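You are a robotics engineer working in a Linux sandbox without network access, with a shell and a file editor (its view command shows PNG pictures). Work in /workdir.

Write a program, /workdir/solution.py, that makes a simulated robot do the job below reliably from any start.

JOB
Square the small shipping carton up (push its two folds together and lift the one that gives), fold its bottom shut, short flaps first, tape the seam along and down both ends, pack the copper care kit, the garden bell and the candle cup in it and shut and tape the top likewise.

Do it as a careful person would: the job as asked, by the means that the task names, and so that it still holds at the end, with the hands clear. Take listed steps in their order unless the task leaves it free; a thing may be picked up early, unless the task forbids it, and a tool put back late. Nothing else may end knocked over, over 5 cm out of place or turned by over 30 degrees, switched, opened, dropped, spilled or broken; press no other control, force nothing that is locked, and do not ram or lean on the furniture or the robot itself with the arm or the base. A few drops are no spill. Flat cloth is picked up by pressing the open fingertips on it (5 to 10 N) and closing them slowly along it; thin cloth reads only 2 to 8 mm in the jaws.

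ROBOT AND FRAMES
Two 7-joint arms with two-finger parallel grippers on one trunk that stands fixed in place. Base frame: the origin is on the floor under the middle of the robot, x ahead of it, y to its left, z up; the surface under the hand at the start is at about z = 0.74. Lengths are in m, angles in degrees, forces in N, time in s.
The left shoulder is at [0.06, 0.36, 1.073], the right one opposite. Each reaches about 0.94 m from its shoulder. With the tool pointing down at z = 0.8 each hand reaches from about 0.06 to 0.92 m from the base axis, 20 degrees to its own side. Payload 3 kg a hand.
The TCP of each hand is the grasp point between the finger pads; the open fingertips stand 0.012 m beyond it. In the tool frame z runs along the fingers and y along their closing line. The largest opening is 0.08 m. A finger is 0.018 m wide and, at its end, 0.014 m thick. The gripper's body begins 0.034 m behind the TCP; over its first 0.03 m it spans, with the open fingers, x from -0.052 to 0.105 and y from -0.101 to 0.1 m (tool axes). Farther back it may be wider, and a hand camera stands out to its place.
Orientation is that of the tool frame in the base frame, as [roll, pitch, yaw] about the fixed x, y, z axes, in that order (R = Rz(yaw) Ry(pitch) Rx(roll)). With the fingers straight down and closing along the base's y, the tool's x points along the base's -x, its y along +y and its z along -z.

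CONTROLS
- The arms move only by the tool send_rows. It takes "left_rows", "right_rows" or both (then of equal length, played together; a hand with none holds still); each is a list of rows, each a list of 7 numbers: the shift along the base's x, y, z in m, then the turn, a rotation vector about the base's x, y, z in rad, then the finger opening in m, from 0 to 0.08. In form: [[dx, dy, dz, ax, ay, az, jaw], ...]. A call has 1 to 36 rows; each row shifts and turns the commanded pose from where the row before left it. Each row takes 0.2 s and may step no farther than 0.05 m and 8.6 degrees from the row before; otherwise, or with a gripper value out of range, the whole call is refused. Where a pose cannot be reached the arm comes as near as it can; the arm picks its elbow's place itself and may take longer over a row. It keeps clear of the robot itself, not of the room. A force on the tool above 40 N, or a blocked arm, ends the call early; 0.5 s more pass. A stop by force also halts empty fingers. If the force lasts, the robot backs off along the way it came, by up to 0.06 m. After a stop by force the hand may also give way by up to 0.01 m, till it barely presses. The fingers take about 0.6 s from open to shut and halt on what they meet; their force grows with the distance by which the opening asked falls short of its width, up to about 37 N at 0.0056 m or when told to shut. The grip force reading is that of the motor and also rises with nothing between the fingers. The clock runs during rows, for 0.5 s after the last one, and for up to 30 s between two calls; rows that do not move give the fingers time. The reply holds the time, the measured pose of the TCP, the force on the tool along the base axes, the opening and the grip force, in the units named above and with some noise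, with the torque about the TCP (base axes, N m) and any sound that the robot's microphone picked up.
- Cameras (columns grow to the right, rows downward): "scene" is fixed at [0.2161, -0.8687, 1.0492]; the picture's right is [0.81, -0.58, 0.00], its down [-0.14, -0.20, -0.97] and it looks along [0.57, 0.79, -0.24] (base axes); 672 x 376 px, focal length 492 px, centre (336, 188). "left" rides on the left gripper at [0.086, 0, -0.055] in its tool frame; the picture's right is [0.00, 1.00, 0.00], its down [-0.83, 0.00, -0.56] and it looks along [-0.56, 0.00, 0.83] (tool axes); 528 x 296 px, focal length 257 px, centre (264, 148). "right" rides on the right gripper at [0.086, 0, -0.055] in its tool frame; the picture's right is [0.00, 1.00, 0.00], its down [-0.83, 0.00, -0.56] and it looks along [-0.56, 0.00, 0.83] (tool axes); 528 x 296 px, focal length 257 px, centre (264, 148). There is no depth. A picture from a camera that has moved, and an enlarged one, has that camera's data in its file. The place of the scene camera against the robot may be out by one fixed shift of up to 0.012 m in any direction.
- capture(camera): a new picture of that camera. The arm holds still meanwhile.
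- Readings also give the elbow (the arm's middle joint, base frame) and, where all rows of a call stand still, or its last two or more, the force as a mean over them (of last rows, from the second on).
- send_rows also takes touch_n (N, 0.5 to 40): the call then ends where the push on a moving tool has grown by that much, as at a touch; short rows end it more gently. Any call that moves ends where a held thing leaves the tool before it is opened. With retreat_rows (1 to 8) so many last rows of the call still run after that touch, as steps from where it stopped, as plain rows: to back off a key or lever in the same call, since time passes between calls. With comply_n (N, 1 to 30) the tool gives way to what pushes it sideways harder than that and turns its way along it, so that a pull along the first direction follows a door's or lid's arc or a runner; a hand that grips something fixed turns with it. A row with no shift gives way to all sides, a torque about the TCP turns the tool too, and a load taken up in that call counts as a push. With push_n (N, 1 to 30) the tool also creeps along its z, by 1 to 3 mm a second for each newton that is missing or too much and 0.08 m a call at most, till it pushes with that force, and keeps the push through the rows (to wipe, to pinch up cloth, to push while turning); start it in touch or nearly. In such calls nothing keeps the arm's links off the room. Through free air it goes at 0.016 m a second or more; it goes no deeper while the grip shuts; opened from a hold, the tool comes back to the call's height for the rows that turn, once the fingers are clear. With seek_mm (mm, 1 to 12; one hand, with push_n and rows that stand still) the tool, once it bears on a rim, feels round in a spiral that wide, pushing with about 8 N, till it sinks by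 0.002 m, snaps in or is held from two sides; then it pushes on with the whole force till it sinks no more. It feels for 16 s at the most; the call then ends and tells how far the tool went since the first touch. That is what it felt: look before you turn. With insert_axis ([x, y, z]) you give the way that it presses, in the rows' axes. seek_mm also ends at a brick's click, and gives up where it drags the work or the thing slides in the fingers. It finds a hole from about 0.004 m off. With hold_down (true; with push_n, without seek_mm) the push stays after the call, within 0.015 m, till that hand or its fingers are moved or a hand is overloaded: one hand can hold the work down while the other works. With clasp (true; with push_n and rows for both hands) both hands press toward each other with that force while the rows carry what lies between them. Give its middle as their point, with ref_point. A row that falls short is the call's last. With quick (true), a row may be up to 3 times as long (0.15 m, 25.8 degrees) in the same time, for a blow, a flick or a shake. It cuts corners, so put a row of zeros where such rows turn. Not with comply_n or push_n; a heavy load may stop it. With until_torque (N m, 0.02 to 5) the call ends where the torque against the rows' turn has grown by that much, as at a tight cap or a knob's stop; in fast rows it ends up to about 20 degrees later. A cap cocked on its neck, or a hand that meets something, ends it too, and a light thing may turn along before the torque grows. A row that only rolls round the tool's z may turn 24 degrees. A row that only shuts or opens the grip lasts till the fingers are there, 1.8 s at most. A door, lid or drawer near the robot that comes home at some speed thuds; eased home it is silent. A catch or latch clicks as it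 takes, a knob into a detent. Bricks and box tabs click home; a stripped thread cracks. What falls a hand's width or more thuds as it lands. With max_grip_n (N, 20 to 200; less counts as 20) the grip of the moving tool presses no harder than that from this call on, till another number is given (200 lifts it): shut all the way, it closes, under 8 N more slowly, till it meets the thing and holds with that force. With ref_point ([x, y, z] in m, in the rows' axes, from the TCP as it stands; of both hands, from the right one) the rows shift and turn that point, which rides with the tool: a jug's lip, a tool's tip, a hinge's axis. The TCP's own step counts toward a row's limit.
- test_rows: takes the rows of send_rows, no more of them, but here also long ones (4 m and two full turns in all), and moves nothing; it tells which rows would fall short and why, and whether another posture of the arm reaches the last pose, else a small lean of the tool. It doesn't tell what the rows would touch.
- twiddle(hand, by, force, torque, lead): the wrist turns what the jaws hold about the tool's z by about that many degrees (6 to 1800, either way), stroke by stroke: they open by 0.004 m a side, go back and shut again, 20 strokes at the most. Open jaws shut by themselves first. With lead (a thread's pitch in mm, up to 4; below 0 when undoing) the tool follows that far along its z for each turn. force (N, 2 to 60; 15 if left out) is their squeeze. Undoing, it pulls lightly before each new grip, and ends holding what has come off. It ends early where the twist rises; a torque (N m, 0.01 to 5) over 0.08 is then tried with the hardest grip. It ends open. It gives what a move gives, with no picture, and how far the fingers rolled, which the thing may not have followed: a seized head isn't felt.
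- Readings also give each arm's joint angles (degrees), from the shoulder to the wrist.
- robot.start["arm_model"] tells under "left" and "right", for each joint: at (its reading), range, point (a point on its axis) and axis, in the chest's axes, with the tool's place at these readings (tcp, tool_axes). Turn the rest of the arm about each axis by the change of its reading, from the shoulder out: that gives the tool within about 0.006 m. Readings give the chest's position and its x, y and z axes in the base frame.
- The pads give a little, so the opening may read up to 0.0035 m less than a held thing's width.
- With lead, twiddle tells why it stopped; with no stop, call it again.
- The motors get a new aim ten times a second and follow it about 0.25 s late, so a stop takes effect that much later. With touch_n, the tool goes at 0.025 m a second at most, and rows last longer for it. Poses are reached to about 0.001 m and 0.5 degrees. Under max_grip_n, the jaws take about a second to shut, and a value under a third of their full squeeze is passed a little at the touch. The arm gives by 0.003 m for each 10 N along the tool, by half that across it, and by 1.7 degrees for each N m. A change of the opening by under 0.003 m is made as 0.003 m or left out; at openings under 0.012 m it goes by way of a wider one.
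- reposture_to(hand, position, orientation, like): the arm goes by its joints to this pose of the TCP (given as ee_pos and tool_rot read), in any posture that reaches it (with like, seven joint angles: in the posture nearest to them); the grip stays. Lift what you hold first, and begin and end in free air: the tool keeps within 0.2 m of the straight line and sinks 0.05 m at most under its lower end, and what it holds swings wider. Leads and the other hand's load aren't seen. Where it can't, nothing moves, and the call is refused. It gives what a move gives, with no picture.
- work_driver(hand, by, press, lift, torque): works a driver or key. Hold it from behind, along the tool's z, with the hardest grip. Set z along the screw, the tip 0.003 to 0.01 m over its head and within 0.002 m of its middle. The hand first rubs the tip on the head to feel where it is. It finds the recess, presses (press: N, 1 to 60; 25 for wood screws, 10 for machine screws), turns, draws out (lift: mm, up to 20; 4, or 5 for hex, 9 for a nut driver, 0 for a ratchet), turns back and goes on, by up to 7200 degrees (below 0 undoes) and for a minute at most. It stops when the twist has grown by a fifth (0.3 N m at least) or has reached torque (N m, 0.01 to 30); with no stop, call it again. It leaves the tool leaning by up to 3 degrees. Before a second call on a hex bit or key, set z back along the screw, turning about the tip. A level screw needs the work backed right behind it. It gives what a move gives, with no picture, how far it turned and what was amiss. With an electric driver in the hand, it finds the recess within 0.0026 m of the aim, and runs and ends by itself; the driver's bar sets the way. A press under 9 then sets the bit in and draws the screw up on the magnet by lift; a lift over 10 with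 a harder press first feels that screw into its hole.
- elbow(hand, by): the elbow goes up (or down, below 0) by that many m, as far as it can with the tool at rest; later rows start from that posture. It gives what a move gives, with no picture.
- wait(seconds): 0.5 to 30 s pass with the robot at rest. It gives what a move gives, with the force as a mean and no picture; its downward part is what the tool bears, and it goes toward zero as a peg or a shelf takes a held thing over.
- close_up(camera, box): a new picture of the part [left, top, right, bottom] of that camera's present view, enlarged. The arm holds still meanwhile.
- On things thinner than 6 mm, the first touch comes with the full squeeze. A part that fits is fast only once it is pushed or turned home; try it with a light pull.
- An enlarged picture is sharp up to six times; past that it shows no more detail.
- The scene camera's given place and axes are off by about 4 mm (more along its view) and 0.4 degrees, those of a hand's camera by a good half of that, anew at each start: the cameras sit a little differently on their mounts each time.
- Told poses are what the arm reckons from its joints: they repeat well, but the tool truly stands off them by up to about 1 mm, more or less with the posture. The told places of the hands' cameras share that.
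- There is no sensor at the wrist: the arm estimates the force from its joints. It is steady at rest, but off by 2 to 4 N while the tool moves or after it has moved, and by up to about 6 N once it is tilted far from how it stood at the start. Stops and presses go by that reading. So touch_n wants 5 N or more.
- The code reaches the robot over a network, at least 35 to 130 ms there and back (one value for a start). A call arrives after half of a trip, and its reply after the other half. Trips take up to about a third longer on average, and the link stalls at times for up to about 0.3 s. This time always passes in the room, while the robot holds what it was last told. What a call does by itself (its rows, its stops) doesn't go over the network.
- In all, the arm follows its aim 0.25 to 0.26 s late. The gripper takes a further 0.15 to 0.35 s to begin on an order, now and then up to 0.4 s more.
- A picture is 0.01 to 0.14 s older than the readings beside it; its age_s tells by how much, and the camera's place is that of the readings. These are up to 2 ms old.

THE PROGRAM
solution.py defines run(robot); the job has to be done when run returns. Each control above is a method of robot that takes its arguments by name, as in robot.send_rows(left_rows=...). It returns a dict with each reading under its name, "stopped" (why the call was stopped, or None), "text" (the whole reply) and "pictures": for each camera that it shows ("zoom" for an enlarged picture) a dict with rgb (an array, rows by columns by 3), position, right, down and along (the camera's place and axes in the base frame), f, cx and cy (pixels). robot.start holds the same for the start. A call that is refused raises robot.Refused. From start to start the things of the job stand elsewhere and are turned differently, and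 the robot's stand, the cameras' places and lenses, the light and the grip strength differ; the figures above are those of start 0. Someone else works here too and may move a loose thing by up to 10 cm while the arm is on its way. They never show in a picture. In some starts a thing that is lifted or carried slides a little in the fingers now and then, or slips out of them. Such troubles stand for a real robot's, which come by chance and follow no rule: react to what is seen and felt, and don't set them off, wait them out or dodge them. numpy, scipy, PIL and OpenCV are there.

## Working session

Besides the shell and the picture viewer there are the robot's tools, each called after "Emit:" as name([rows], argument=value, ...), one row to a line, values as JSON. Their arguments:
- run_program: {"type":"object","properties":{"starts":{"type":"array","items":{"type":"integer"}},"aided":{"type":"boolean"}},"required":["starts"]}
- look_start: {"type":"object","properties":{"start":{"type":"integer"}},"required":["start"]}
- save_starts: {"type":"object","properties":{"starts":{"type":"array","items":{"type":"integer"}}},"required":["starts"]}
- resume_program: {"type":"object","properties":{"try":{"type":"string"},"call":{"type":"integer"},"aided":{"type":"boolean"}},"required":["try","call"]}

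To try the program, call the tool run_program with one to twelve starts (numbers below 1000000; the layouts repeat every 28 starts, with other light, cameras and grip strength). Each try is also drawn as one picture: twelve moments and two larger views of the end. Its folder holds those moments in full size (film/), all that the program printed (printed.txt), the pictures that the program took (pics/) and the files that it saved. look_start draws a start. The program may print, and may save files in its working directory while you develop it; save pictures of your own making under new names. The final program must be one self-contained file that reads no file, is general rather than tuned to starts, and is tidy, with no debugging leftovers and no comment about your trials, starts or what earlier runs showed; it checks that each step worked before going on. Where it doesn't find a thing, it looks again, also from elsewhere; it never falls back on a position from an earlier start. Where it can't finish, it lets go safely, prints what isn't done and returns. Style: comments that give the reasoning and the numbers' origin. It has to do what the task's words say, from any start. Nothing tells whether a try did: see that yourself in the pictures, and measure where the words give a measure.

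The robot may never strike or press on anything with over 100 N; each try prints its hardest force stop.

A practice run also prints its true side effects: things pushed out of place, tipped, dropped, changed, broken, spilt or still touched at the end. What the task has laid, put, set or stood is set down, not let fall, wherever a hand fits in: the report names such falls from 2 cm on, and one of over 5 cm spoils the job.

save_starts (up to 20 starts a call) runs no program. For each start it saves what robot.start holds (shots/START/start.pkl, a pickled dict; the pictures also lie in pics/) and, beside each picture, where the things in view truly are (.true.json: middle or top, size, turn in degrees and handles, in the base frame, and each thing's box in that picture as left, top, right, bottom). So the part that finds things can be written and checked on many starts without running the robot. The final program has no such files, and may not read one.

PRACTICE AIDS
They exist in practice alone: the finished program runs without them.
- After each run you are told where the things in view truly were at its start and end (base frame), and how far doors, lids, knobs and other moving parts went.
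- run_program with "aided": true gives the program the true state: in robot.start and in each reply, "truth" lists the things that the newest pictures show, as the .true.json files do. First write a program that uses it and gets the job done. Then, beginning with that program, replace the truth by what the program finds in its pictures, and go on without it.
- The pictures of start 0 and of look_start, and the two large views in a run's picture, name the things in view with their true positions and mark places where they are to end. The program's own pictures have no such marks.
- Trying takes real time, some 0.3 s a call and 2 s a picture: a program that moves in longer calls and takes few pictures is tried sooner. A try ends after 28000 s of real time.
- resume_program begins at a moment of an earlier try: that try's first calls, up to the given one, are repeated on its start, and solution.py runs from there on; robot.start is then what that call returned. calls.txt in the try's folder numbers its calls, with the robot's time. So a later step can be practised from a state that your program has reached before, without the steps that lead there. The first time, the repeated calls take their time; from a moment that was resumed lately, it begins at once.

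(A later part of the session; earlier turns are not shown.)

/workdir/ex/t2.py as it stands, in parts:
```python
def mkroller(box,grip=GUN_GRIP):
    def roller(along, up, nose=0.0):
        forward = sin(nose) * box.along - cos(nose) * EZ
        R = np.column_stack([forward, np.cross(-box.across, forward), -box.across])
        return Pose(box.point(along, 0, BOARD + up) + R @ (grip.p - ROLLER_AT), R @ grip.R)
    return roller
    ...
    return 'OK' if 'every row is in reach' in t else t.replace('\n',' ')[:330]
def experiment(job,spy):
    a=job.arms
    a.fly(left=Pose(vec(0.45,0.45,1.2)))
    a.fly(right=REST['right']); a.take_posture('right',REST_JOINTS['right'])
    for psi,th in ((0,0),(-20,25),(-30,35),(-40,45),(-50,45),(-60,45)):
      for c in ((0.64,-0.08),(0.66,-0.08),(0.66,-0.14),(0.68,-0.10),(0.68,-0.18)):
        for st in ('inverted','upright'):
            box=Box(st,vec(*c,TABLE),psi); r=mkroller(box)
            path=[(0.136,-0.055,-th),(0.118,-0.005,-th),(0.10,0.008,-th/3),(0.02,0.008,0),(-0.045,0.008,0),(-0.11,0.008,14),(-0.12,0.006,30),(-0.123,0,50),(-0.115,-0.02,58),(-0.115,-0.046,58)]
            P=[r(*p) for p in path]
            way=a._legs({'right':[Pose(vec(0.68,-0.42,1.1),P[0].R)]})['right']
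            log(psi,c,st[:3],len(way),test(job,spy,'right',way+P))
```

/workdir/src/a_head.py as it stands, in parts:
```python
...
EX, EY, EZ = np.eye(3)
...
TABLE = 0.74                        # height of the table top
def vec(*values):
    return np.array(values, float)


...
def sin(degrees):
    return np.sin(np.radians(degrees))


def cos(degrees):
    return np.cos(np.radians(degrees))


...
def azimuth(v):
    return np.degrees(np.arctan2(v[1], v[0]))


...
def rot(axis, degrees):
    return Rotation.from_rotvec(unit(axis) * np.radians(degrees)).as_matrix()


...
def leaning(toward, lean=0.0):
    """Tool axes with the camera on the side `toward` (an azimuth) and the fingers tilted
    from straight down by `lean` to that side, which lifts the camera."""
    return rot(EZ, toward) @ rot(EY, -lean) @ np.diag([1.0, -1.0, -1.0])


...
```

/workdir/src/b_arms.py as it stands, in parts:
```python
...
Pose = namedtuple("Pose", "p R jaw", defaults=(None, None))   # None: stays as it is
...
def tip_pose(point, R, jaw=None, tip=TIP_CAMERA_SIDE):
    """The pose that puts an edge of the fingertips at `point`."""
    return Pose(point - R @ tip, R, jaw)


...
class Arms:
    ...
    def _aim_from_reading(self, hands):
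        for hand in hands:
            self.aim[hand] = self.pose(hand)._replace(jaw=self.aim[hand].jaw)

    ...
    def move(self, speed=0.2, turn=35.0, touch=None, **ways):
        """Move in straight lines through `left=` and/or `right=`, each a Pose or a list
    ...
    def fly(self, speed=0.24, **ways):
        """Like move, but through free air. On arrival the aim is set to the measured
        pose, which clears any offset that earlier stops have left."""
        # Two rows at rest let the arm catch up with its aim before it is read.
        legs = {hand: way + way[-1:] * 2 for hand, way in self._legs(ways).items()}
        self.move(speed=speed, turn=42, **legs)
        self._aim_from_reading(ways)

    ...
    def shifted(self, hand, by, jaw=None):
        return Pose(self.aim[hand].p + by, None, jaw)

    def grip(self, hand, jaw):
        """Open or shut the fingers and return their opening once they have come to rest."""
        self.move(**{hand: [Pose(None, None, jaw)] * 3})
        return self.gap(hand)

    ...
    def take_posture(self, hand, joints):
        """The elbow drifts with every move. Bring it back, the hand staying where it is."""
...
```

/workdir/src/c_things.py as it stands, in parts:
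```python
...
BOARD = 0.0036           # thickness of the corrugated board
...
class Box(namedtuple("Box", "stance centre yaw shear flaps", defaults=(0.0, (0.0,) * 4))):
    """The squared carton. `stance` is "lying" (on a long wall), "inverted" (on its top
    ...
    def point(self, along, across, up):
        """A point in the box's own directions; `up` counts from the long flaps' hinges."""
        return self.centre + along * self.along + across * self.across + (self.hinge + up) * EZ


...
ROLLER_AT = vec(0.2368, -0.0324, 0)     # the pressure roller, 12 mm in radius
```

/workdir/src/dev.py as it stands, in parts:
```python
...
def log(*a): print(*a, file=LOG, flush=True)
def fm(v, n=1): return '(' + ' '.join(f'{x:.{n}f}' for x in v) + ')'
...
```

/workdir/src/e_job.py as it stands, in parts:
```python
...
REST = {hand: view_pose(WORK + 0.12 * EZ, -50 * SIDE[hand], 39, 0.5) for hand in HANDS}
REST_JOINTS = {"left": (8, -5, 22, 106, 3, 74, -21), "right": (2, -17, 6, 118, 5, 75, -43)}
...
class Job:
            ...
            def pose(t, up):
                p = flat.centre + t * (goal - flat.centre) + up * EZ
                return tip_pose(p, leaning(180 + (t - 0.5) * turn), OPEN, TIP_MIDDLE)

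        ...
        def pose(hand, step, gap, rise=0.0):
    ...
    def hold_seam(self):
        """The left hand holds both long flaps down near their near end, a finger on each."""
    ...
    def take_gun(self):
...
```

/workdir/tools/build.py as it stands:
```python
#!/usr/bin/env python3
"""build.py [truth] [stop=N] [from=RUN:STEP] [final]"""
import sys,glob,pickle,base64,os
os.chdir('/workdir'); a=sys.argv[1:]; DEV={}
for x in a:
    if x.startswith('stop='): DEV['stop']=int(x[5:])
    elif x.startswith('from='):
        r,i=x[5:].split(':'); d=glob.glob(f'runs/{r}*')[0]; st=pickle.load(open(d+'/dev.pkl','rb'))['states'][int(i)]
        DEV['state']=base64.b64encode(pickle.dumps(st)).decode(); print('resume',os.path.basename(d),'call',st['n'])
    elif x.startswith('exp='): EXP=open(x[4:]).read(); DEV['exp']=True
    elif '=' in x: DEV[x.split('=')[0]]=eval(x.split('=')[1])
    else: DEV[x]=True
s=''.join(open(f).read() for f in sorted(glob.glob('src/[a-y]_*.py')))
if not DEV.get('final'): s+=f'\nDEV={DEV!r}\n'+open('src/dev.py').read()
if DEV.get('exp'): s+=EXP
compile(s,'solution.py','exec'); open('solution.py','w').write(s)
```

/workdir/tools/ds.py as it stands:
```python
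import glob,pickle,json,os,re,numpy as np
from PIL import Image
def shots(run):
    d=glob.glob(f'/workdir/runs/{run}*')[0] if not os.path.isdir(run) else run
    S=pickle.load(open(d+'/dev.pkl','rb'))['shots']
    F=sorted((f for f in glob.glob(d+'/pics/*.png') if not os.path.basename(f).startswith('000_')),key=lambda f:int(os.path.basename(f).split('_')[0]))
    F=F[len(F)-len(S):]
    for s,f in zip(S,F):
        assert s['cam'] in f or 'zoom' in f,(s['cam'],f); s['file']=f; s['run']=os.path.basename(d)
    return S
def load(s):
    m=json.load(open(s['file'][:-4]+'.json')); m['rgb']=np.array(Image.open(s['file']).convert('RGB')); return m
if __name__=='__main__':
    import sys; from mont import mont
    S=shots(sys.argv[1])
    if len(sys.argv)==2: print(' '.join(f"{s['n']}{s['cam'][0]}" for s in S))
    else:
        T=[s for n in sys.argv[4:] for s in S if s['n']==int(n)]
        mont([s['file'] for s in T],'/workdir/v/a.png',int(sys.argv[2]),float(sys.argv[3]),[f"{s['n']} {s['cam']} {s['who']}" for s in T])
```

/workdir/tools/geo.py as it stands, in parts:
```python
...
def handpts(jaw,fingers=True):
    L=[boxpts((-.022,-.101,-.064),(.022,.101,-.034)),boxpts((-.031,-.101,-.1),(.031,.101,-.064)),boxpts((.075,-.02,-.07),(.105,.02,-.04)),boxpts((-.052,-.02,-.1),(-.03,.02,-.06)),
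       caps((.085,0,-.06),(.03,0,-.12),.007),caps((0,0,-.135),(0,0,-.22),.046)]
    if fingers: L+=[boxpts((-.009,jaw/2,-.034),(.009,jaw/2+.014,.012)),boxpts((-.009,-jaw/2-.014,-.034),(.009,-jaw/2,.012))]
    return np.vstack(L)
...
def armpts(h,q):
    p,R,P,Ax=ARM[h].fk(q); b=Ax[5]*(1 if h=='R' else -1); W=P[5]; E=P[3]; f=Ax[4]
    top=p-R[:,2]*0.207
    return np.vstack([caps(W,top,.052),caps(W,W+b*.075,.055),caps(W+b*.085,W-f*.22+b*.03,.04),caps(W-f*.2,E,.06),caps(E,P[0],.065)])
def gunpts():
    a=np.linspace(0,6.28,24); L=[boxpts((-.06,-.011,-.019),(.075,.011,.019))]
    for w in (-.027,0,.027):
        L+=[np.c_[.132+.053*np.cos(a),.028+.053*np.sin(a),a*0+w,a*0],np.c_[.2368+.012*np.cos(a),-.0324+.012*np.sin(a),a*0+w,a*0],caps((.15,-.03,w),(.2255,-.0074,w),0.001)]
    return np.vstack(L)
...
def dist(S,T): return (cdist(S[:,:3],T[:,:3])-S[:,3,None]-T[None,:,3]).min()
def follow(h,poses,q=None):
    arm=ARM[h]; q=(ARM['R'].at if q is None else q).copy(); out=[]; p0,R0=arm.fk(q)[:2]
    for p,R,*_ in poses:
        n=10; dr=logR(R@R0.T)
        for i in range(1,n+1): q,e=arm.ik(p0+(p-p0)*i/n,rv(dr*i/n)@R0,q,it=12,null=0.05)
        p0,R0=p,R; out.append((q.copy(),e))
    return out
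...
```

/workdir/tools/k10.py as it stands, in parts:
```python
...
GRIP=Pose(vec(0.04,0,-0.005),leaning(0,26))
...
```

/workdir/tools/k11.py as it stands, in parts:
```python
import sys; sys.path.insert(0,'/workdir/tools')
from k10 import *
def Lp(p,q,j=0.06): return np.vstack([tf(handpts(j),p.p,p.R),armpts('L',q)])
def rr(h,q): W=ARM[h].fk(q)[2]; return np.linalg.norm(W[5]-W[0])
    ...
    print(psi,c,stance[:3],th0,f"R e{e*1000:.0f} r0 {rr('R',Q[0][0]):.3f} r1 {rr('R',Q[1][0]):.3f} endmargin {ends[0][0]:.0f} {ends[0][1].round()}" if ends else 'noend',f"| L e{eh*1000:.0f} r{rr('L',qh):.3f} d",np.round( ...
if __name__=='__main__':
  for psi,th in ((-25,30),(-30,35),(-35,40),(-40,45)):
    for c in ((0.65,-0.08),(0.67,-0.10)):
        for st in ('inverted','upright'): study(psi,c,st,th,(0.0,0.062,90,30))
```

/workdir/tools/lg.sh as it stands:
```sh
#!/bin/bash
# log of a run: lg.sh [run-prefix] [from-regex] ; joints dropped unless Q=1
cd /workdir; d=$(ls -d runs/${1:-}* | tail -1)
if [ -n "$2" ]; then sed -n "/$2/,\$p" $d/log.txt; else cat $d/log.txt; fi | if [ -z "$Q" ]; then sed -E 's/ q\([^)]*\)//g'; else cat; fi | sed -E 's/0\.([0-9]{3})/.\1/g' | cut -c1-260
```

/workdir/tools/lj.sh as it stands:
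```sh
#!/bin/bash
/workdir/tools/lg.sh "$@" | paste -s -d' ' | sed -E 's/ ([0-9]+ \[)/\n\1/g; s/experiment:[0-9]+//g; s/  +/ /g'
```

```bash
cd /workdir && grep -v "^[0-9]* \[" runs/058*/log.txt | head -4; grep -v "^[0-9]* \[" runs/058*/log.txt | cut -c1-110
```

```text
0 (0.64, -0.08) inv 2 OK
0 (0.64, -0.08) upr 2 OK
0 (0.66, -0.08) inv 2 OK
0 (0.66, -0.08) upr 2 OK
0 (0.64, -0.08) inv 2 OK
0 (0.64, -0.08) upr 2 OK
0 (0.66, -0.08) inv 2 OK
0 (0.66, -0.08) upr 2 OK
0 (0.66, -0.14) inv 2 OK
0 (0.66, -0.14) upr 2 OK
0 (0.68, -0.1) inv 2 OK
0 (0.68, -0.1) upr 2 OK
0 (0.68, -0.18) inv 2 OK
0 (0.68, -0.18) upr 2 OK
-20 (0.64, -0.08) inv 1 right hand would fall short: row 11 (row 11: the arm would meet the robot's body; shor
-20 (0.64, -0.08) upr 1 right hand would fall short: row 10, 11 (row 10: joint 5 at its end (1 is at the shoul
-20 (0.66, -0.08) inv 1 right hand would fall short: row 9, 10, 11 (row 9: joint 6 at its end (1 is at the sho
-20 (0.66, -0.08) upr 1 right hand would fall short: row 8, 9, 10, 11 (row 8: joint 6 at its end (1 is at the 
-20 (0.66, -0.14) inv 1 right hand would fall short: row 2 (row 2: the arm is stretched; short by 0.007 m and 
-20 (0.66, -0.14) upr 1 right hand would fall short: row 9, 10, 11 (row 9: joint 6 at its end (1 is at the sho
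-20 (0.68, -0.1) inv 1 right hand would fall short: row 2, 3, 11 (row 2: the arm is stretched; short by 0.036 
-20 (0.68, -0.1) upr 1 right hand would fall short: row 2, 3, 10, 11 (row 2: the arm is stretched; short by 0.
-20 (0.68, -0.18) inv 1 right hand would fall short: row 2, 3 (row 2: the arm is stretched; short by 0.038 m a
-20 (0.68, -0.18) upr 1 right hand would fall short: row 2, 3 (row 2: the arm is stretched; short by 0.038 m a
-30 (0.64, -0.08) inv 1 right hand would fall short: row 10, 11 (row 10: the arm would meet the robot's body; 
-30 (0.64, -0.08) upr 1 right hand would fall short: row 9, 10, 11 (row 9: the arm would meet the robot's body
-30 (0.66, -0.08) inv 1 right hand would fall short: row 10, 11 (row 10: the arm would meet the robot's body; 
-30 (0.66, -0.08) upr 1 right hand would fall short: row 10, 11 (row 10: the arm would meet the robot's body; 
-30 (0.66, -0.14) inv 1 OK
-30 (0.66, -0.14) upr 1 right hand would fall short: row 10, 11 (row 10: joint 2, 5 at its end (1 is at the sh
-30 (0.68, -0.1) inv 1 right hand would fall short: row 2, 10, 11 (row 2: the arm is stretched; short by 0.015
-30 (0.68, -0.1) upr 1 right hand would fall short: row 2, 10, 11 (row 2: the arm is stretched; short by 0.019
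-30 (0.68, -0.18) inv 1 right hand would fall short: row 2, 3, 11 (row 2: the arm is stretched; short by 0.024
-30 (0.68, -0.18) upr 1 right hand would fall short: row 2, 3, 9, 10, 11 (row 2: the arm is stretched; short b
-40 (0.64, -0.08) inv 1 right hand would fall short: row 10, 11 (row 10: the arm would meet the robot's body; 
-40 (0.64, -0.08) upr 1 right hand would fall short: row 10, 11 (row 10: the arm would meet the robot's body; 
-40 (0.66, -0.08) inv 1 OK
-40 (0.66, -0.08) upr 1 right hand would fall short: row 10, 11 (row 10: the arm would meet the robot's body; 
-40 (0.66, -0.14) inv 1 right hand would fall short: row 11 (row 11: the arm would meet the robot's body; shor
-40 (0.66, -0.14) upr 1 right hand would fall short: row 10, 11 (row 10: the arm would meet the robot's body; 
-40 (0.68, -0.1) inv 1 OK
-40 (0.68, -0.1) upr 1 right hand would fall short: row 10, 11 (row 10: the arm would meet the robot's body; s
-40 (0.68, -0.18) inv 1 right hand would fall short: row 11 (row 11: the arm would meet the robot's body; shor
-40 (0.68, -0.18) upr 1 right hand would fall short: row 2, 10, 11 (row 2: the arm is stretched; short by 0.00
-50 (0.64, -0.08) inv 2 OK
-50 (0.64, -0.08) upr 2 OK
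-50 (0.66, -0.08) inv 2 OK
-50 (0.66, -0.08) upr 2 OK
-50 (0.66, -0.14) inv 2 OK
-50 (0.66, -0.14) upr 2 OK
-50 (0.68, -0.1) inv 2 OK
-50 (0.68, -0.1) upr 2 OK
-50 (0.68, -0.18) inv 2 OK
-50 (0.68, -0.18) upr 2 OK
-60 (0.64, -0.08) inv 2 OK
-60 (0.64, -0.08) upr 2 OK
-60 (0.66, -0.08) inv 2 OK
-60 (0.66, -0.08) upr 2 OK
-60 (0.66, -0.14) inv 2 OK
-60 (0.66, -0.14) upr 2 OK
-60 (0.68, -0.1) inv 2 OK
-60 (0.68, -0.1) upr 2 OK
-60 (0.68, -0.18) inv 2 OK
-60 (0.68, -0.18) upr 2 OK
```

```bash
cd /workdir && cat > tools/k12.py <<'E'
import sys; sys.path.insert(0,'/workdir/tools')
from k11 import *
def study(psi,c,stance,side,ntop=(0,0,14),verbose=False,qL=[8,20,22,100,3,60,-21]):
    box=Box(stance,vec(*c,TABLE),psi); th0=45
    path=[(0.136,-0.055,-th0),(0.118,-0.005,-th0),(0.10,0.008,-15),(0.02,0.008,ntop[0]),(-0.045,0.008,ntop[1]),(-0.11,0.008,ntop[2]),(-0.12,0.006,38),(-0.123,0,50),(-0.115,-0.046,60)]
    P=[roller(box,*p) for p in path]
    Q=follow('R',[Pose(vec(0.68,-0.42,1.1),P[0][0].R)]+[p[0] for p in P],np.radians([20,45,-30,70,-20,70,-40]))[1:]
    e=max(e for q,e in Q)
    al,ac,tw,le=side
    sp=tip_pose(box.point(al,ac,0.0036),leaning(psi+tw,-le))
    qh,eh=follow('L',[sp],np.radians(qL))[0]
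    st=tip_pose(box.point(-0.08,0,0.0036),leaning(psi+180,-30)); qs,es=follow('L',[st],np.radians(qL))[0]
    RR=[np.vstack([tf(handpts(0.022),p.p,p.R),armpts('R',q),tf(gunpts(),p.p-G@GRIP.p,G)]) for (p,G),(q,_) in zip(P,Q)]
    ds=[dist(r,Lp(sp,qh)) for r in RR[3:]]; d0=[dist(r,Lp(st,qs)) for r in RR[2:4]]
    da=[dist(r,armpts('L',qh)) for r in RR[3:]]
    print(psi,c,stance[:3],side,f"R e{e*1000:.0f} r0 {rr('R',Q[0][0]):.2f} | L e{eh*1000:.0f} r{rr('L',qh):.3f} strad",np.round(np.array(d0)*1000).astype(int),'d',np.round(np.array(ds)*1000).astype(int),'arm',np.round(np.array(da)*1000).astype(int))
    if verbose:
        for q,e in Q: print(rep('R','',q,e))
        print(rep('L','',qh,eh))
if __name__=='__main__':
  for psi in (-50,-55,-60):
    for c in ((0.65,-0.06),(0.66,-0.10)):
        for side in ((0.0,0.062,90,30),(-0.06,0.062,90,35)):
            study(psi,c,'inverted',side,(0,15,28))
  study(-55,(0.65,-0.08),'upright',(0.0,0.062,90,30),(0,15,28),True)
E
time python3 tools/k12.py
```

```text
-50 (0.65, -0.06) inv (0.0, 0.062, 90, 30) R e0 r0 0.63 | L e0 r0.699 strad [152  73] d [ 17   3   2 -20 -23  26] arm [ 38   3   2 -20 -23  26]
-50 (0.65, -0.06) inv (-0.06, 0.062, 90, 35) R e0 r0 0.63 | L e0 r0.655 strad [152  73] d [31 21 20 14  0 35] arm [70 23 35 14  0 57]
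-50 (0.66, -0.1) inv (0.0, 0.062, 90, 30) R e0 r0 0.64 | L e6 r0.719 strad [152  73] d [ 17   1  -9 -11 -44 -32] arm [ 37   1  -9 -11 -44 -32]
-50 (0.66, -0.1) inv (-0.06, 0.062, 90, 35) R e0 r0 0.64 | L e0 r0.678 strad [152  73] d [31 21 20 21  2 35] arm [75 27 37 21  2 48]
-55 (0.65, -0.06) inv (0.0, 0.062, 90, 30) R e0 r0 0.60 | L e0 r0.713 strad [143  64] d [ 17   1 -21 -38 -50 -11] arm [ 34   1 -21 -38 -50 -11]
-55 (0.65, -0.06) inv (-0.06, 0.062, 90, 35) R e0 r0 0.60 | L e0 r0.673 strad [143  64] d [ 31  20  19  -5 -29  35] arm [ 66  20  19  -5 -29  39]
-55 (0.66, -0.1) inv (0.0, 0.062, 90, 30) R e0 r0 0.62 | L e20 r0.717 strad [145  66] d [ 17 -10 -23 -28 -54  -7] arm [ 27 -10 -23 -28 -54  -7]
-55 (0.66, -0.1) inv (-0.06, 0.062, 90, 35) R e0 r0 0.62 | L e0 r0.696 strad [145  66] d [ 31  21  20   1 -32  25] arm [ 70  23  28   1 -32  25]
-60 (0.65, -0.06) inv (0.0, 0.062, 90, 30) R e0 r0 0.58 | L e8 r0.719 strad [129  50] d [ 17  -5 -51 -51 -82 -85] arm [ 27  -5 -51 -51 -82 -85]
-60 (0.65, -0.06) inv (-0.06, 0.062, 90, 35) R e0 r0 0.58 | L e0 r0.690 strad [129  50] d [ 31  17   3 -20 -54  -1] arm [ 62  17   3 -20 -54  -1]
-60 (0.66, -0.1) inv (0.0, 0.062, 90, 30) R e0 r0 0.59 | L e30 r0.714 strad [132  53] d [ 14 -25 -48 -56 -66 -81] arm [ 14 -25 -48 -56 -66 -81]
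-60 (0.66, -0.1) inv (-0.06, 0.062, 90, 35) R e0 r0 0.59 | L e0 r0.713 strad [132  53] d [ 31  19  -6 -20 -51  -2] arm [ 65  19  -6 -20 -51  -2]
-55 (0.65, -0.08) upr (0.0, 0.062, 90, 30) R e0 r0 0.61 | L e0 r0.717 strad [152  73] d [ 17   1 -22 -46 -37  -6] arm [ 34   1 -22 -46 -37  -6]
      R e  0 m 56(j2) r0.61 q[-6, 43, -1, 91, 98, 57, -83]
      R e  0 m 63(j2) r0.60 q[-6, 36, 1, 95, 96, 55, -81]
      R e  0 m 60(j5) r0.54 q[4, 18, 5, 110, 104, 30, -106]
      R e  0 m 32(j5) r0.52 q[16, 11, 8, 114, 132, 13, -139]
      R e  0 m  1(j5) r0.52 q[92, 19, -61, 114, 163, 9, -163]
      R e  0 m 13(j5) r0.53 q[118, 52, -78, 113, 151, 6, -126]
      R e  0 m 27(j5) r0.53 q[122, 68, -78, 112, 137, 3, -106]
      R e  0 m 22(j2) r0.55 q[123, 77, -74, 108, 126, -4, -95]
      R e  0 m 11(j2) r0.56 q[121, 88, -67, 104, 118, -11, -86]
      L e  0 m 25(j2) r0.72 q[14, 74, 34, 35, -6, 88, -115]
real	0m3.378s
user	0m3.092s
sys	0m0.243s
```

```bash
cd /workdir && python3 tools/ds.py 055 && python3 tools/ds.py 055 2 1.4 123 125 129 132 && grep -h "grip_force\|/[0-9][0-9]" runs/00[3-9]*start0/printed.txt runs/01*start0/printed.txt 2>/dev/null | head -5; ls runs | head -20
```

```text
116l 117r 120l 121r 123r 125r 129r 132r 133l 151r 159l 160r 162l 163r 172l 173r 175l 176r 181l 182r 184l 186l 191l 192r 197l 199l 201l 206l 207r 212l 214l 216l 221l 222r 227l 230l 231r 233l 234r 239l 240r 242l 243r 251l 252r 254l 255r
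left_grip_force: 0.1
right_grip_force: 0.0
dict_keys(['stopped', 'text', 'time', 'left_ee_pos', 'left_tool_rot', 'left_ft_force', 'left_torque', 'left_finger_gap', 'left_grip_force', 'left_joint angles', 'left_elbow', 'right_ee_pos', 'right_tool_rot', 'right_ft_force', 'right_torque', 'right_finger_gap', 'right_grip_force', 'right_joint angles', 'right_elbow', "right joints allow a turn about the tool's z of", 'chest position', 'chest axes', 'truth', 'pictures'])
003_start0
004_start0
005_start0
006_start0
007_start0
008_start4
009_start19
010_start20
011_start20
012_start20
013_start20
014_start20
015_start20
016_start20
017_start20
018_start20
019_start20
020_start20
021_start20
022_start20
```

View /workdir/v/a.png

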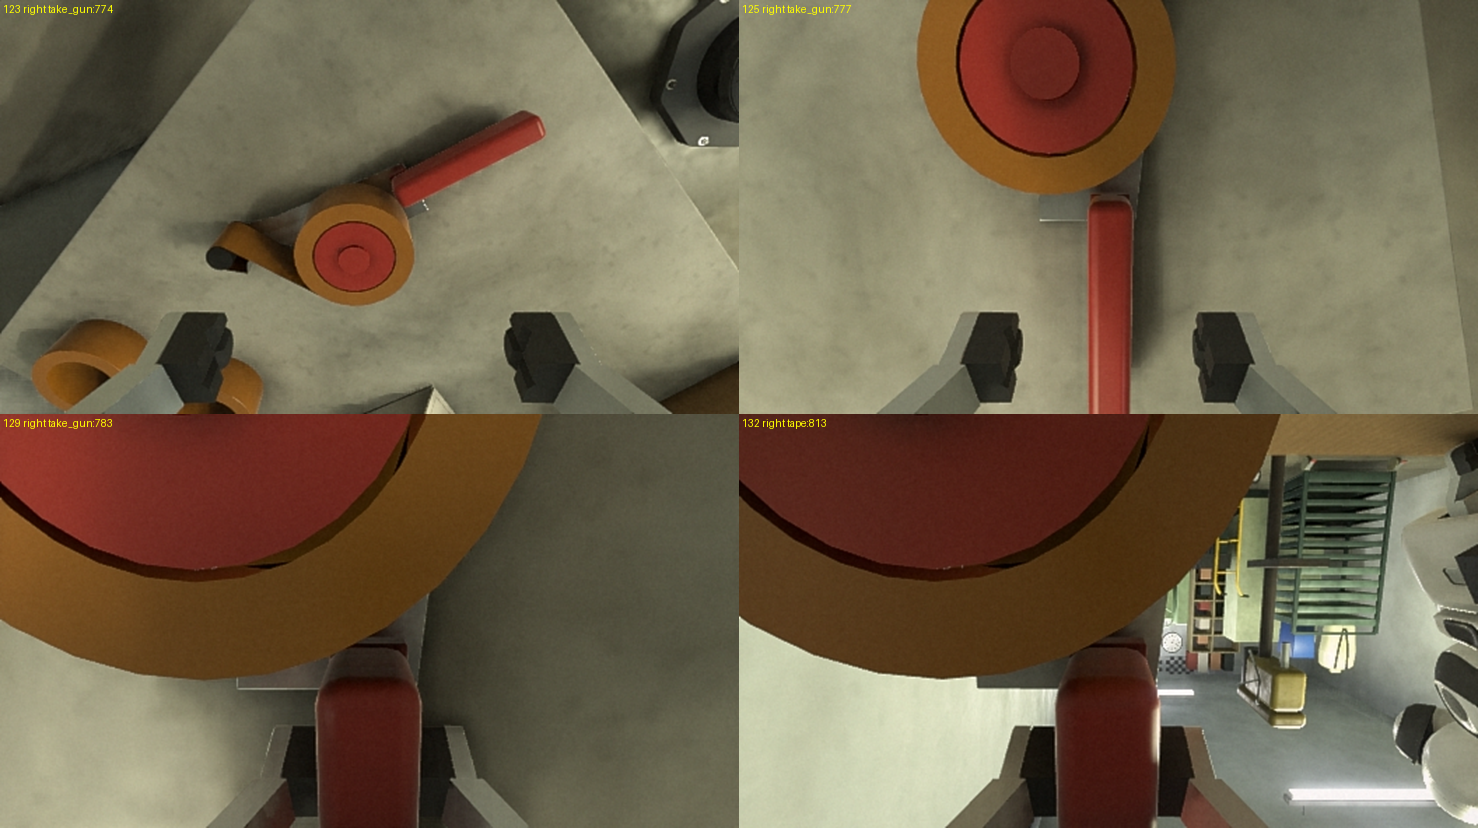

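```bash
cd /workdir && python3 - <<'E'
s=open('ex/t2.py').read()
s=s[:s.index('def experiment')]+'''
def experiment(job,spy):
    a=job.arms; out=[]
    a.fly(left=Pose(vec(0.45,0.45,1.2)))
    for psi in (-40,-45,-50):
      for c in ((0.65,-0.07),(0.66,-0.12)):
        for st in ('inverted','upright'):
          for el in (0,-0.08,-0.16):
            a.fly(right=REST['right']); a.take_posture('right',REST_JOINTS['right'])
            box=Box(st,vec(*c,TABLE),psi); r=mkroller(box); th=45
            path=[(0.136,-0.055,-th),(0.118,-0.005,-th),(0.10,0.008,-th/3),(0.02,0.008,0),(-0.045,0.008,10),(-0.11,0.008,24),(-0.12,0.006,38),(-0.123,0,50),(-0.115,-0.02,60),(-0.115,-0.046,60),(-0.16,-0.04,40)]
            P=[r(*p) for p in path]; Q=[]; res='ok'
            try:
                a.fly(right=[Pose(vec(0.68,-0.42,1.1),P[0].R),P[0]])
                if el: a.reading=spy.elbow(hand='right',by=el)
                for p in P:
                    a.move(right=p,speed=0.2); Q.append(a.reading['right_joint angles'])
            except Trouble as e: res=f'FAIL {len(Q)} '+str(e)[:40]
            Q=np.array(Q); out.append((psi,c,st,el,Q))
            log('#',psi,c,st[:3],el,res,*([fm(Q[k],0) for k in (0,3,-2)] if len(Q)>3 else []))
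            try: a.move(right=a.shifted('right',vec(0.08,-0.1,0.1)))
            except Trouble: pass
            a.reading=spy.reposture_to(hand='right',position=list(REST['right'].p),orientation=list(Rotation.from_matrix(REST['right'].R).as_euler('xyz',degrees=True)),like=list(REST_JOINTS['right'])); a._aim_from_reading(['right'])
    pickle.dump(out,open('q.pkl','wb'))
'''
open('ex/t3.py','w').write(s)
E
python3 tools/build.py truth exp=ex/t3.py
```

```text
(no output)
```

Emit:
run_program(starts=[13])

```text
start 13: the program ran to its end; ended at 922 s after 517 calls; force stops 0; side effects: none; picture: runs/059_start13/film.png
truly, at the start (base frame, m): small shipping carton middle [0.686, -0.186, 0.742], turned -65.0 degrees; copper care kit middle [0.888, 0.166, 0.756], turned 173.0 degrees; small shipping carton inside top [0.64, -0.206, 0.818], turned -65.0 degrees; garden bell middle [0.72, 0.054, 0.765], turned 139.0 degrees; candle cup middle [0.665, 0.185, 0.759], turned -45.0 degrees; small shipping carton back bottom flap middle [0.663, -0.361, 0.751], turned to 0.0 degrees (shut 90.0, open 0.0); small shipping carton front bottom flap middle [0.6, -0.225, 0.742], turned to 0.0 degrees (shut 90.0, open 0.0); small shipping carton left bottom flap middle [0.589, -0.191, 0.748], turned to 0.0 degrees (shut 90.0, open 0.0); small shipping carton right bottom flap middle [0.681, -0.391, 0.744], turned to -0.0 degrees (shut 90.0, open 0.0); small shipping carton back wall middle [0.748, -0.322, 0.751], turned to 178.0 degrees (shut 90.0, open 0.0); small shipping carton left wall middle [0.671, -0.154, 0.748], turned to 2.0 degrees (shut 90.0, open 0.0); small shipping carton right wall middle [0.763, -0.354, 0.744], turned to 2.0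 degrees (shut 90.0, open 0.0); small shipping carton back top flap middle [0.833, -0.283, 0.751], turned to 0.0 degrees (shut 90.0, open 0.0); small shipping carton front top flap middle [0.771, -0.146, 0.742], turned to 0.0 degrees (shut 90.0, open 0.0); small shipping carton left top flap middle [0.753, -0.116, 0.748], turned to 0.0 degrees (shut 90.0, open 0.0)
truly, at the end (base frame, m): small shipping carton middle [0.686, -0.186, 0.742], turned -65.0 degrees; copper care kit middle [0.888, 0.166, 0.756], turned 173.0 degrees; small shipping carton inside top [0.64, -0.206, 0.818], turned -65.0 degrees; garden bell middle [0.72, 0.054, 0.765], turned 139.0 degrees; candle cup middle [0.665, 0.185, 0.759], turned -45.0 degrees
truly, parts that move: small shipping carton back bottom flap turns from 90 (shut) to 0 (open) degrees: 0 at the start, 0 to 0 on the way, 0 at the end; small shipping carton front bottom flap turns from 90 (shut) to 0 (open) degrees: 0 at the start, 0 to 0 on the way, 0 at the end; small shipping carton left bottom flap turns from 90 (shut) to 0 (open) degrees: 0 at the start, 0 to 0 on the way, 0 at the end; small shipping carton right bottom flap turns from 90 (shut) to 0 (open) degrees: -0 at the start, -0 to -0 on the way, -0 at the end; small shipping carton back wall turns from 90 (shut) to 0 (open) degrees: 178 at the start, 178 to 178 on the way, 178 at the end; small shipping carton left wall turns from 90 (shut) to 0 (open) degrees: 2 at the start, 2 to 2 on the way, 2 at the end; small shipping carton right wall turns from 90 (shut) to 0 (open) degrees: 2 at the start, 2 to 2 on the way, 2 at the end; small shipping carton back top flap turns from 90 (shut) to 0 (open) degrees: 0 at the start, 0 to 0 on the way, 0 at the end
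ok 18 calls 517
```

```bash
cd /workdir && grep "^#" runs/059*/log.txt | cut -c1-170; tail -3 runs/059*/log.txt | cut -c1-200
```

```text
# -40 (0.65, -0.07) inv 0 FAIL 8 a pose was out of reach (0 54 -7 64 86 69 -65) (21 7 1 114 94 25 -108) (137 56 -93 127 140 18 -127)
# -40 (0.65, -0.07) inv -0.08 FAIL 8 a pose was out of reach (31 77 -72 68 140 97 -56) (91 74 -102 120 134 82 -85) (136 83 -97 132 134 36 -100)
# -40 (0.65, -0.07) inv -0.16 FAIL 7 a pose was out of reach (-42 94 90 68 -28 46 -26) (-54 42 78 121 -37 -4 -13) (-15 3 59 140 12 -29 -37)
# -40 (0.65, -0.07) upr 0 FAIL 8 a pose was out of reach (-1 61 -4 61 86 68 -70) (20 13 1 115 107 26 -123) (132 50 -85 126 163 18 -153)
# -40 (0.65, -0.07) upr -0.08 FAIL 8 a pose was out of reach (30 84 -72 64 146 96 -59) (91 72 -94 122 138 79 -91) (135 85 -89 132 146 33 -106)
# -40 (0.65, -0.07) upr -0.16 FAIL 5 a pose was out of reach (-41 98 86 66 -24 44 -33) (-47 45 70 125 -25 -13 -28) (-47 45 70 125 -25 -13 -28)
# -40 (0.66, -0.12) inv 0 FAIL 8 a pose was out of reach (-5 58 -5 57 83 73 -63) (17 6 -1 116 91 30 -108) (-37 -29 79 128 165 11 -177)
# -40 (0.66, -0.12) inv -0.08 FAIL 8 a pose was out of reach (24 84 -80 60 151 102 -52) (85 76 -103 121 135 90 -86) (136 82 -99 138 136 41 -106)
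# -40 (0.66, -0.12) inv -0.16 FAIL 6 a pose was out of reach (-42 97 94 61 -31 53 -27) (-62 49 83 122 -38 1 -19) (-61 25 82 134 -35 -16 -11)
# -40 (0.66, -0.12) upr 0 FAIL 8 a pose was out of reach (-5 65 -5 54 84 72 -67) (16 11 -0 117 103 32 -122) (134 61 -90 136 154 29 -137)
# -40 (0.66, -0.12) upr -0.08 FAIL 8 a pose was out of reach (23 90 -78 58 153 99 -55) (86 73 -94 123 138 85 -94) (136 83 -90 139 149 38 -114)
# -40 (0.66, -0.12) upr -0.16 FAIL 5 a pose was out of reach (-41 98 88 58 -24 52 -35) (-56 50 74 125 -27 -8 -32) (-56 50 74 125 -27 -8 -32)
# -45 (0.65, -0.07) inv 0 ok (-0 47 -6 75 89 65 -70) (21 6 2 115 99 19 -109) (133 86 -81 116 152 5 -125)
# -45 (0.65, -0.07) inv -0.08 ok (35 70 -68 78 134 94 -60) (95 68 -100 120 130 73 -85) (134 86 -81 116 152 6 -125)
# -45 (0.65, -0.07) inv -0.16 ok (39 88 -87 80 158 103 -49) (93 79 -103 122 136 80 -79) (134 86 -81 117 150 5 -123)
# -45 (0.65, -0.07) upr 0 FAIL 9 a pose was out of reach (-0 54 -6 73 92 65 -75) (21 12 1 115 114 22 -126) (131 73 -80 117 164 7 -140)
# -45 (0.65, -0.07) upr -0.08 FAIL 9 a pose was out of reach (33 77 -66 76 140 94 -64) (94 71 -93 123 138 72 -90) (134 86 -82 120 147 13 -111)
# -45 (0.65, -0.07) upr -0.16 FAIL 5 a pose was out of reach (-48 94 80 78 -19 33 -33) (-44 39 67 127 -17 -18 -28) (-44 39 67 127 -17 -18 -28)
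# -45 (0.66, -0.12) inv 0 ok (-4 50 -7 70 87 69 -68) (19 5 -2 116 96 25 -109) (-45 -84 97 125 162 12 -137)
# -45 (0.66, -0.12) inv -0.08 ok (29 75 -72 72 140 99 -57) (88 76 -103 122 134 83 -83) (135 84 -83 124 162 11 -137)
# -45 (0.66, -0.12) inv -0.16 ok (32 91 -90 75 162 106 -48) (87 81 -105 123 138 87 -81) (135 84 -83 124 162 11 -139)
# -45 (0.66, -0.12) upr 0 FAIL 8 a pose was out of reach (-4 58 -7 67 89 69 -72) (19 11 -2 117 109 28 -124) (132 71 -87 131 150 25 -122)
# -45 (0.66, -0.12) upr -0.08 FAIL 8 a pose was out of reach (27 80 -67 70 141 96 -62) (89 71 -94 124 137 77 -92) (133 84 -89 133 145 32 -106)
# -45 (0.66, -0.12) upr -0.16 FAIL 5 a pose was out of reach (-49 96 84 72 -23 41 -33) (-54 44 72 128 -21 -14 -30) (-54 44 72 128 -21 -14 -30)
# -50 (0.65, -0.07) inv 0 ok (0 42 -7 84 93 62 -73) (25 6 0 114 104 14 -111) (127 81 -77 108 146 -4 -123)
# -50 (0.65, -0.07) inv -0.08 ok (39 66 -68 88 133 92 -62) (97 68 -100 122 129 66 -82) (130 90 -79 114 125 2 -93)
# -50 (0.65, -0.07) inv -0.16 ok (44 83 -84 90 153 101 -52) (95 79 -103 123 135 74 -76) (130 90 -78 113 125 2 -93)
# -50 (0.65, -0.07) upr 0 ok (1 49 -8 82 97 63 -79) (25 12 -2 115 122 18 -131) (126 92 -74 105 152 -4 -118)
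# -50 (0.65, -0.07) upr -0.08 ok (36 70 -63 86 136 90 -67) (96 66 -91 124 136 63 -91) (129 98 -74 110 131 1 -91)
# -50 (0.65, -0.07) upr -0.16 ok (42 88 -80 88 158 100 -56) (96 77 -94 125 140 69 -84) (129 98 -74 109 132 0 -92)
# -50 (0.66, -0.12) inv 0 ok (-3 44 -10 80 91 66 -71) (20 4 -1 117 100 19 -111) (131 87 -81 118 149 5 -120)
# -50 (0.66, -0.12) inv -0.08 ok (31 67 -67 82 132 95 -62) (93 65 -100 123 128 70 -86) (132 94 -81 120 139 9 -105)
# -50 (0.66, -0.12) inv -0.16 ok (37 86 -86 85 156 104 -51) (90 80 -104 124 136 80 -78) (132 92 -81 120 139 8 -106)
# -50 (0.66, -0.12) upr 0 ok (-4 51 -8 78 94 65 -77) (21 10 -3 117 116 22 -128) (129 93 -76 114 165 3 -129)
# -50 (0.66, -0.12) upr -0.08 ok (30 73 -64 80 136 94 -66) (92 68 -93 125 136 70 -91) (131 99 -75 116 150 5 -109)
# -50 (0.66, -0.12) upr -0.16 ok (36 93 -83 83 162 103 -54) (91 79 -96 126 142 76 -86) (131 99 -76 116 152 6 -110)
# -50 (0.66, -0.12) upr -0.16 ok (36 93 -83 83 162 103 -54) (91 79 -96 126 142 76 -86) (131 99 -76 116 152 6 -110)
516 [917]  R p(0.575 -0.016 1.088) F(3 2 0) g80.0 q(123 75 -93 129 140 31 -114) 
517 [922]  R p(0.535 -0.272 1.201) F(1 1 -1) g80.0 q(3 -17 6 118 5 74 -43) 
```

```bash
cd /workdir && cat > ex/tp.py <<'E'
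def mkroller(box,grip):
    def roller(along, up, nose=0.0):
        forward = sin(nose) * box.along - cos(nose) * EZ
        R = np.column_stack([forward, np.cross(-box.across, forward), -box.across])
        return Pose(box.point(along, 0, BOARD + up) + R @ (grip.p - ROLLER_AT), R @ grip.R)
    return roller
def gunlog(job,spy,tag=''):
    spy.capture(camera='scene'); t=spy.truth.get('red tape gun')
    if spy.n-spy.fresh.get('red tape gun',-9)>0: log('    gun not seen'); return
    p,R,_=job.arms.pose('right'); G=R@GUN_GRIP.R.T; o=p-G@GUN_GRIP.p
    H=G.T@(vec(*t['handles'][0])-o); C=G.T@(vec(*t['centre'])-o)
    ang=azimuth(C-H)-np.degrees(np.arctan2(17.5,94.1)); r=o+G@(H+rot(EZ,ang)@ROLLER_AT); b=job.box
    log(f"    {tag} pry {ang:.1f} H{fm(H*1000,0)} roller al {(r-b.centre)@b.along*1000:.0f} ac {(r-b.centre)@b.across*1000:.0f} up {(r[2]-TABLE-b.hinge-BOARD)*1000:.0f}")
E
cat ex/tp.py > ex/t4.py; cat >> ex/t4.py <<'E'
GUN_GRIP = Pose(vec(0.058, 0, -0.003), leaning(0, 26))
def experiment(job,spy):
    a=job.arms
    job.hold_seam(); job.take_gun(); box=job.box; roller=mkroller(box,GUN_GRIP)
    beside = roller(0.134, -0.055,-4)
    a.fly(right=[Pose(vec(0.68, -0.42, 1.08)), Pose(vec(0.74, -0.33, 1.1), beside.R), Pose(beside.p - 0.14 * EY)])
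    a.move(right=beside,speed=0.1); gunlog(job,spy)
    for s in ((0.12,-0.055,-6),(0.11,-0.055,-8),(0.104,-0.055,-10),(0.102,-0.04,-10),(0.10,-0.025,-10),(0.098,-0.008,-10),(0.096,0.003,-8),(0.09,0.007,-4),(0.07,0.008,0),(0.02,0.008,0)):
        a.move(right=roller(*s),speed=0.025); gunlog(job,spy,s)
E
python3 tools/build.py truth T exp=ex/t4.py from=055:9
```

```text
resume 055_start13 call 114
```

Emit:
resume_program(try="055_start13", call=114, aided=true)

```text
start 13: the program ran to its end; ended at 242 s after 17 calls; force stops 0; side effects: ship carton back bottom is still touched; ship carton front bottom is still touched; ship gun is still touched; picture: runs/060_start13/film.png
truly, at the start (base frame, m): small shipping carton middle [0.686, -0.186, 0.742], turned -65.0 degrees; copper care kit middle [0.888, 0.166, 0.756], turned 173.0 degrees; small shipping carton inside top [0.64, -0.206, 0.818], turned -65.0 degrees; garden bell middle [0.72, 0.054, 0.765], turned 139.0 degrees; candle cup middle [0.665, 0.185, 0.759], turned -45.0 degrees; small shipping carton back bottom flap middle [0.663, -0.361, 0.751], turned to 0.0 degrees (shut 90.0, open 0.0); small shipping carton front bottom flap middle [0.6, -0.225, 0.742], turned to 0.0 degrees (shut 90.0, open 0.0); small shipping carton left bottom flap middle [0.589, -0.191, 0.748], turned to 0.0 degrees (shut 90.0, open 0.0); small shipping carton right bottom flap middle [0.681, -0.391, 0.744], turned to -0.0 degrees (shut 90.0, open 0.0); small shipping carton back wall middle [0.748, -0.322, 0.751], turned to 178.0 degrees (shut 90.0, open 0.0); small shipping carton left wall middle [0.671, -0.154, 0.748], turned to 2.0 degrees (shut 90.0, open 0.0); small shipping carton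 right wall middle [0.763, -0.354, 0.744], turned to 2.0 degrees (shut 90.0, open 0.0); small shipping carton back top flap middle [0.833, -0.283, 0.751], turned to 0.0 degrees (shut 90.0, open 0.0); small shipping carton front top flap middle [0.771, -0.146, 0.742], turned to 0.0 degrees (shut 90.0, open 0.0); small shipping carton left top flap middle [0.753, -0.116, 0.748], turned to 0.0 degrees (shut 90.0, open 0.0)
truly, at the end (base frame, m): small shipping carton middle [0.685, -0.023, 0.871], turned -180.0 degrees; copper care kit middle [0.6, 0.277, 0.756], turned 90.0 degrees; small shipping carton inside top [0.685, -0.099, 0.921], turned -180.0 degrees; garden bell middle [0.766, 0.197, 0.765], turned 139.0 degrees; candle cup middle [0.665, 0.185, 0.759], turned -45.0 degrees; small shipping carton right bottom flap middle [0.608, -0.101, 0.919], turned to 95.8 degrees (shut 90.0, open 0.0); red tape gun middle [0.87, -0.242, 1.018], turned -175.0 degrees; small shipping carton right wall middle [0.57, -0.1, 0.871], turned to 87.4 degrees (shut 90.0, open 0.0); small shipping carton back bottom flap middle [0.679, -0.138, 0.927], turned to 90.4 degrees (shut 90.0, open 0.0); small shipping carton front bottom flap middle [0.685, -0.061, 0.927], turned to 90.4 degrees (shut 90.0, open 0.0); small shipping carton back wall middle [0.679, -0.176, 0.871], turned to 92.6 degrees (shut 90.0, open 0.0); small shipping carton left bottom flap middle [0.756, -0.098, 0.921], turned to 93.5 degrees (shut 90.0, open 0.0); small shipping carton right top flap middle [0.57, -0.1, 0.781], turned to -0.0 degrees (shut 90.0, open 0.0); small shipping carton back top flap middle [0.679, -0.176, 0.778], turned to 1.1 degrees (shut 90.0, open 0.0); small shipping carton left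 wall middle [0.794, -0.099, 0.871], turned to 87.4 degrees (shut 90.0, open 0.0); small shipping carton left top flap middle [0.794, -0.099, 0.782], turned to -0.0 degrees (shut 90.0, open 0.0)
truly, parts that move: small shipping carton back bottom flap turns from 90 (shut) to 0 (open) degrees: 0 at the start, 0 to 90.4 on the way, 90.4 at the end; small shipping carton front bottom flap turns from 90 (shut) to 0 (open) degrees: 0 at the start, 0 to 90.4 on the way, 90.4 at the end; small shipping carton left bottom flap turns from 90 (shut) to 0 (open) degrees: 0 at the start, 0 to 93.5 on the way, 93.5 at the end; small shipping carton right bottom flap turns from 90 (shut) to 0 (open) degrees: -0 at the start, -0 to 95.8 on the way, 95.8 at the end; small shipping carton back wall turns from 90 (shut) to 0 (open) degrees: 178 at the start, 92.6 to 178 on the way, 92.6 at the end; small shipping carton left wall turns from 90 (shut) to 0 (open) degrees: 2 at the start, 2 to 87.4 on the way, 87.4 at the end; small shipping carton right wall turns from 90 (shut) to 0 (open) degrees: 2 at the start, 2 to 87.4 on the way, 87.4 at the end; small shipping carton back top flap turns from 90 (shut) to 0 (open) degrees: 0 at the start, 0 to 1.3 on the way, 1.1 at the end
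FAILED  call 131 Trouble('a pose was out of reach')
```

```bash
cd /workdir && tools/lj.sh 060 | tail -18
```

```text
115 [217] hold_seam:764 L p(.603 -.099 1.041) F(3 -2 1) T(0.12 0.30 0.23) g79.9/0 
118 [219] hold_seam:766 L p(.604 -.099 .958) F(1 -0 7) T(0.18 0.27 0.20) g69.5/0 
119 [221] hold_seam:767 L p(.604 -.099 .943) F(1 -0 16) T(0.34 0.12 0.27) g58.9/0 box inverted (.6820 -.0992) yaw 0.0 shear 2.6 flaps (94 96 90 90) tilt 90
122 [225] take_gun:773 R p(.741 -.710 1.000) F(-1 -1 -0) T(-0.06 0.05 -0.18) g80.0/0 
124 [229] take_gun:776 R p(.745 -.653 .866) F(0 0 1) T(-0.08 0.00 0.18) g50.0/0 
126 [230] take_gun:779 R p(.745 -.655 .776) F(0 -1 1) T(-0.16 0.03 0.13) g50.0/0 
127 [232] take_gun:780 R p(.745 -.654 .768) F(-0 -2 4) T(-0.14 0.32 0.26) g50.0/0 
128 [233] take_gun:781 R p(.746 -.654 .768) F(1 -1 2) T(-0.25 0.05 0.08) g22.0/20 
130 [236] take_gun:784 R p(.744 -.654 .885) F(1 -0 -4) T(0.02 0.46 0.03) g22.0/20 
131 [242] R p(.855 -.241 1.054) F(0 -2 3) T(-0.79 0.32 0.05) g22.0/20 right hand out of reach, approached as far as the arm can: row 26 (row 26: the arm is stretched; short by .008 m and 0.0 degrees) Traceback (most recent call last): File "solution.py", line 996, in run spy.n = DEV.get('n', spy.n); i = -1; experiment(job, spy) ~~~~~~~~~~^^^^^^^^^^ File "solution.py", line 1025, in experiment a.fly(right=[Pose(vec(0.68, -0.42, 1.08)), Pose(vec(0.74, -0.33, 1.1), beside.R), Pose(beside.p - 0.14 * EY)]) ~~~~~^^^^^^^^^^^^^^^^^^^^^^^^^^^^^^^^^^^^^^^^^^^^^^^^^^^^^^^^^^^^^^^^^^^^^^^^^^^^^^^^^^^^^^^^^^^^^^^^^^^^^^^^^ File "solution.py", line 220, in fly self.move(speed=speed, turn=42, **legs) ~~~~~~~~~^^^^^^^^^^^^^^^^^^^^^^^^^^^^^^ File "solution.py", line 193, in move raise Trouble(reason) <run_path>.Trouble: a pose was out of reach 
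```

```bash
cd /workdir && cat ex/tp.py > ex/t4.py; cat >> ex/t4.py <<'E'
GUN_GRIP = Pose(vec(0.058, 0, -0.003), leaning(0, 26))
def experiment(job,spy):
    a=job.arms; a.aim['right']=a.aim['right']._replace(jaw=0.0)
    job.box=job.box._replace(centre=vec(0.682,-0.0992,TABLE),shear=2.6)
    box=job.box; roller=mkroller(box,GUN_GRIP)
    beside = roller(0.134, -0.055,0)
    a.fly(right=[Pose(vec(0.68, -0.42, 1.08)), Pose(vec(0.74, -0.33, 1.1), beside.R), Pose(beside.p - 0.14 * EY-0.005*EX)])
    a.move(right=beside,speed=0.1); gunlog(job,spy)
    for s in ((0.12,-0.055,-1),(0.11,-0.055,-3),(0.104,-0.055,-4),(0.102,-0.04,-4),(0.10,-0.025,-4),(0.098,-0.008,-4),(0.096,0.003,-4),(0.09,0.007,-2),(0.07,0.008,0),(0.02,0.008,0)):
        a.move(right=roller(*s),speed=0.025); gunlog(job,spy,s)
E
python3 tools/build.py truth T exp=ex/t4.py from=055:9 n=130
```

```text
resume 055_start13 call 114
```

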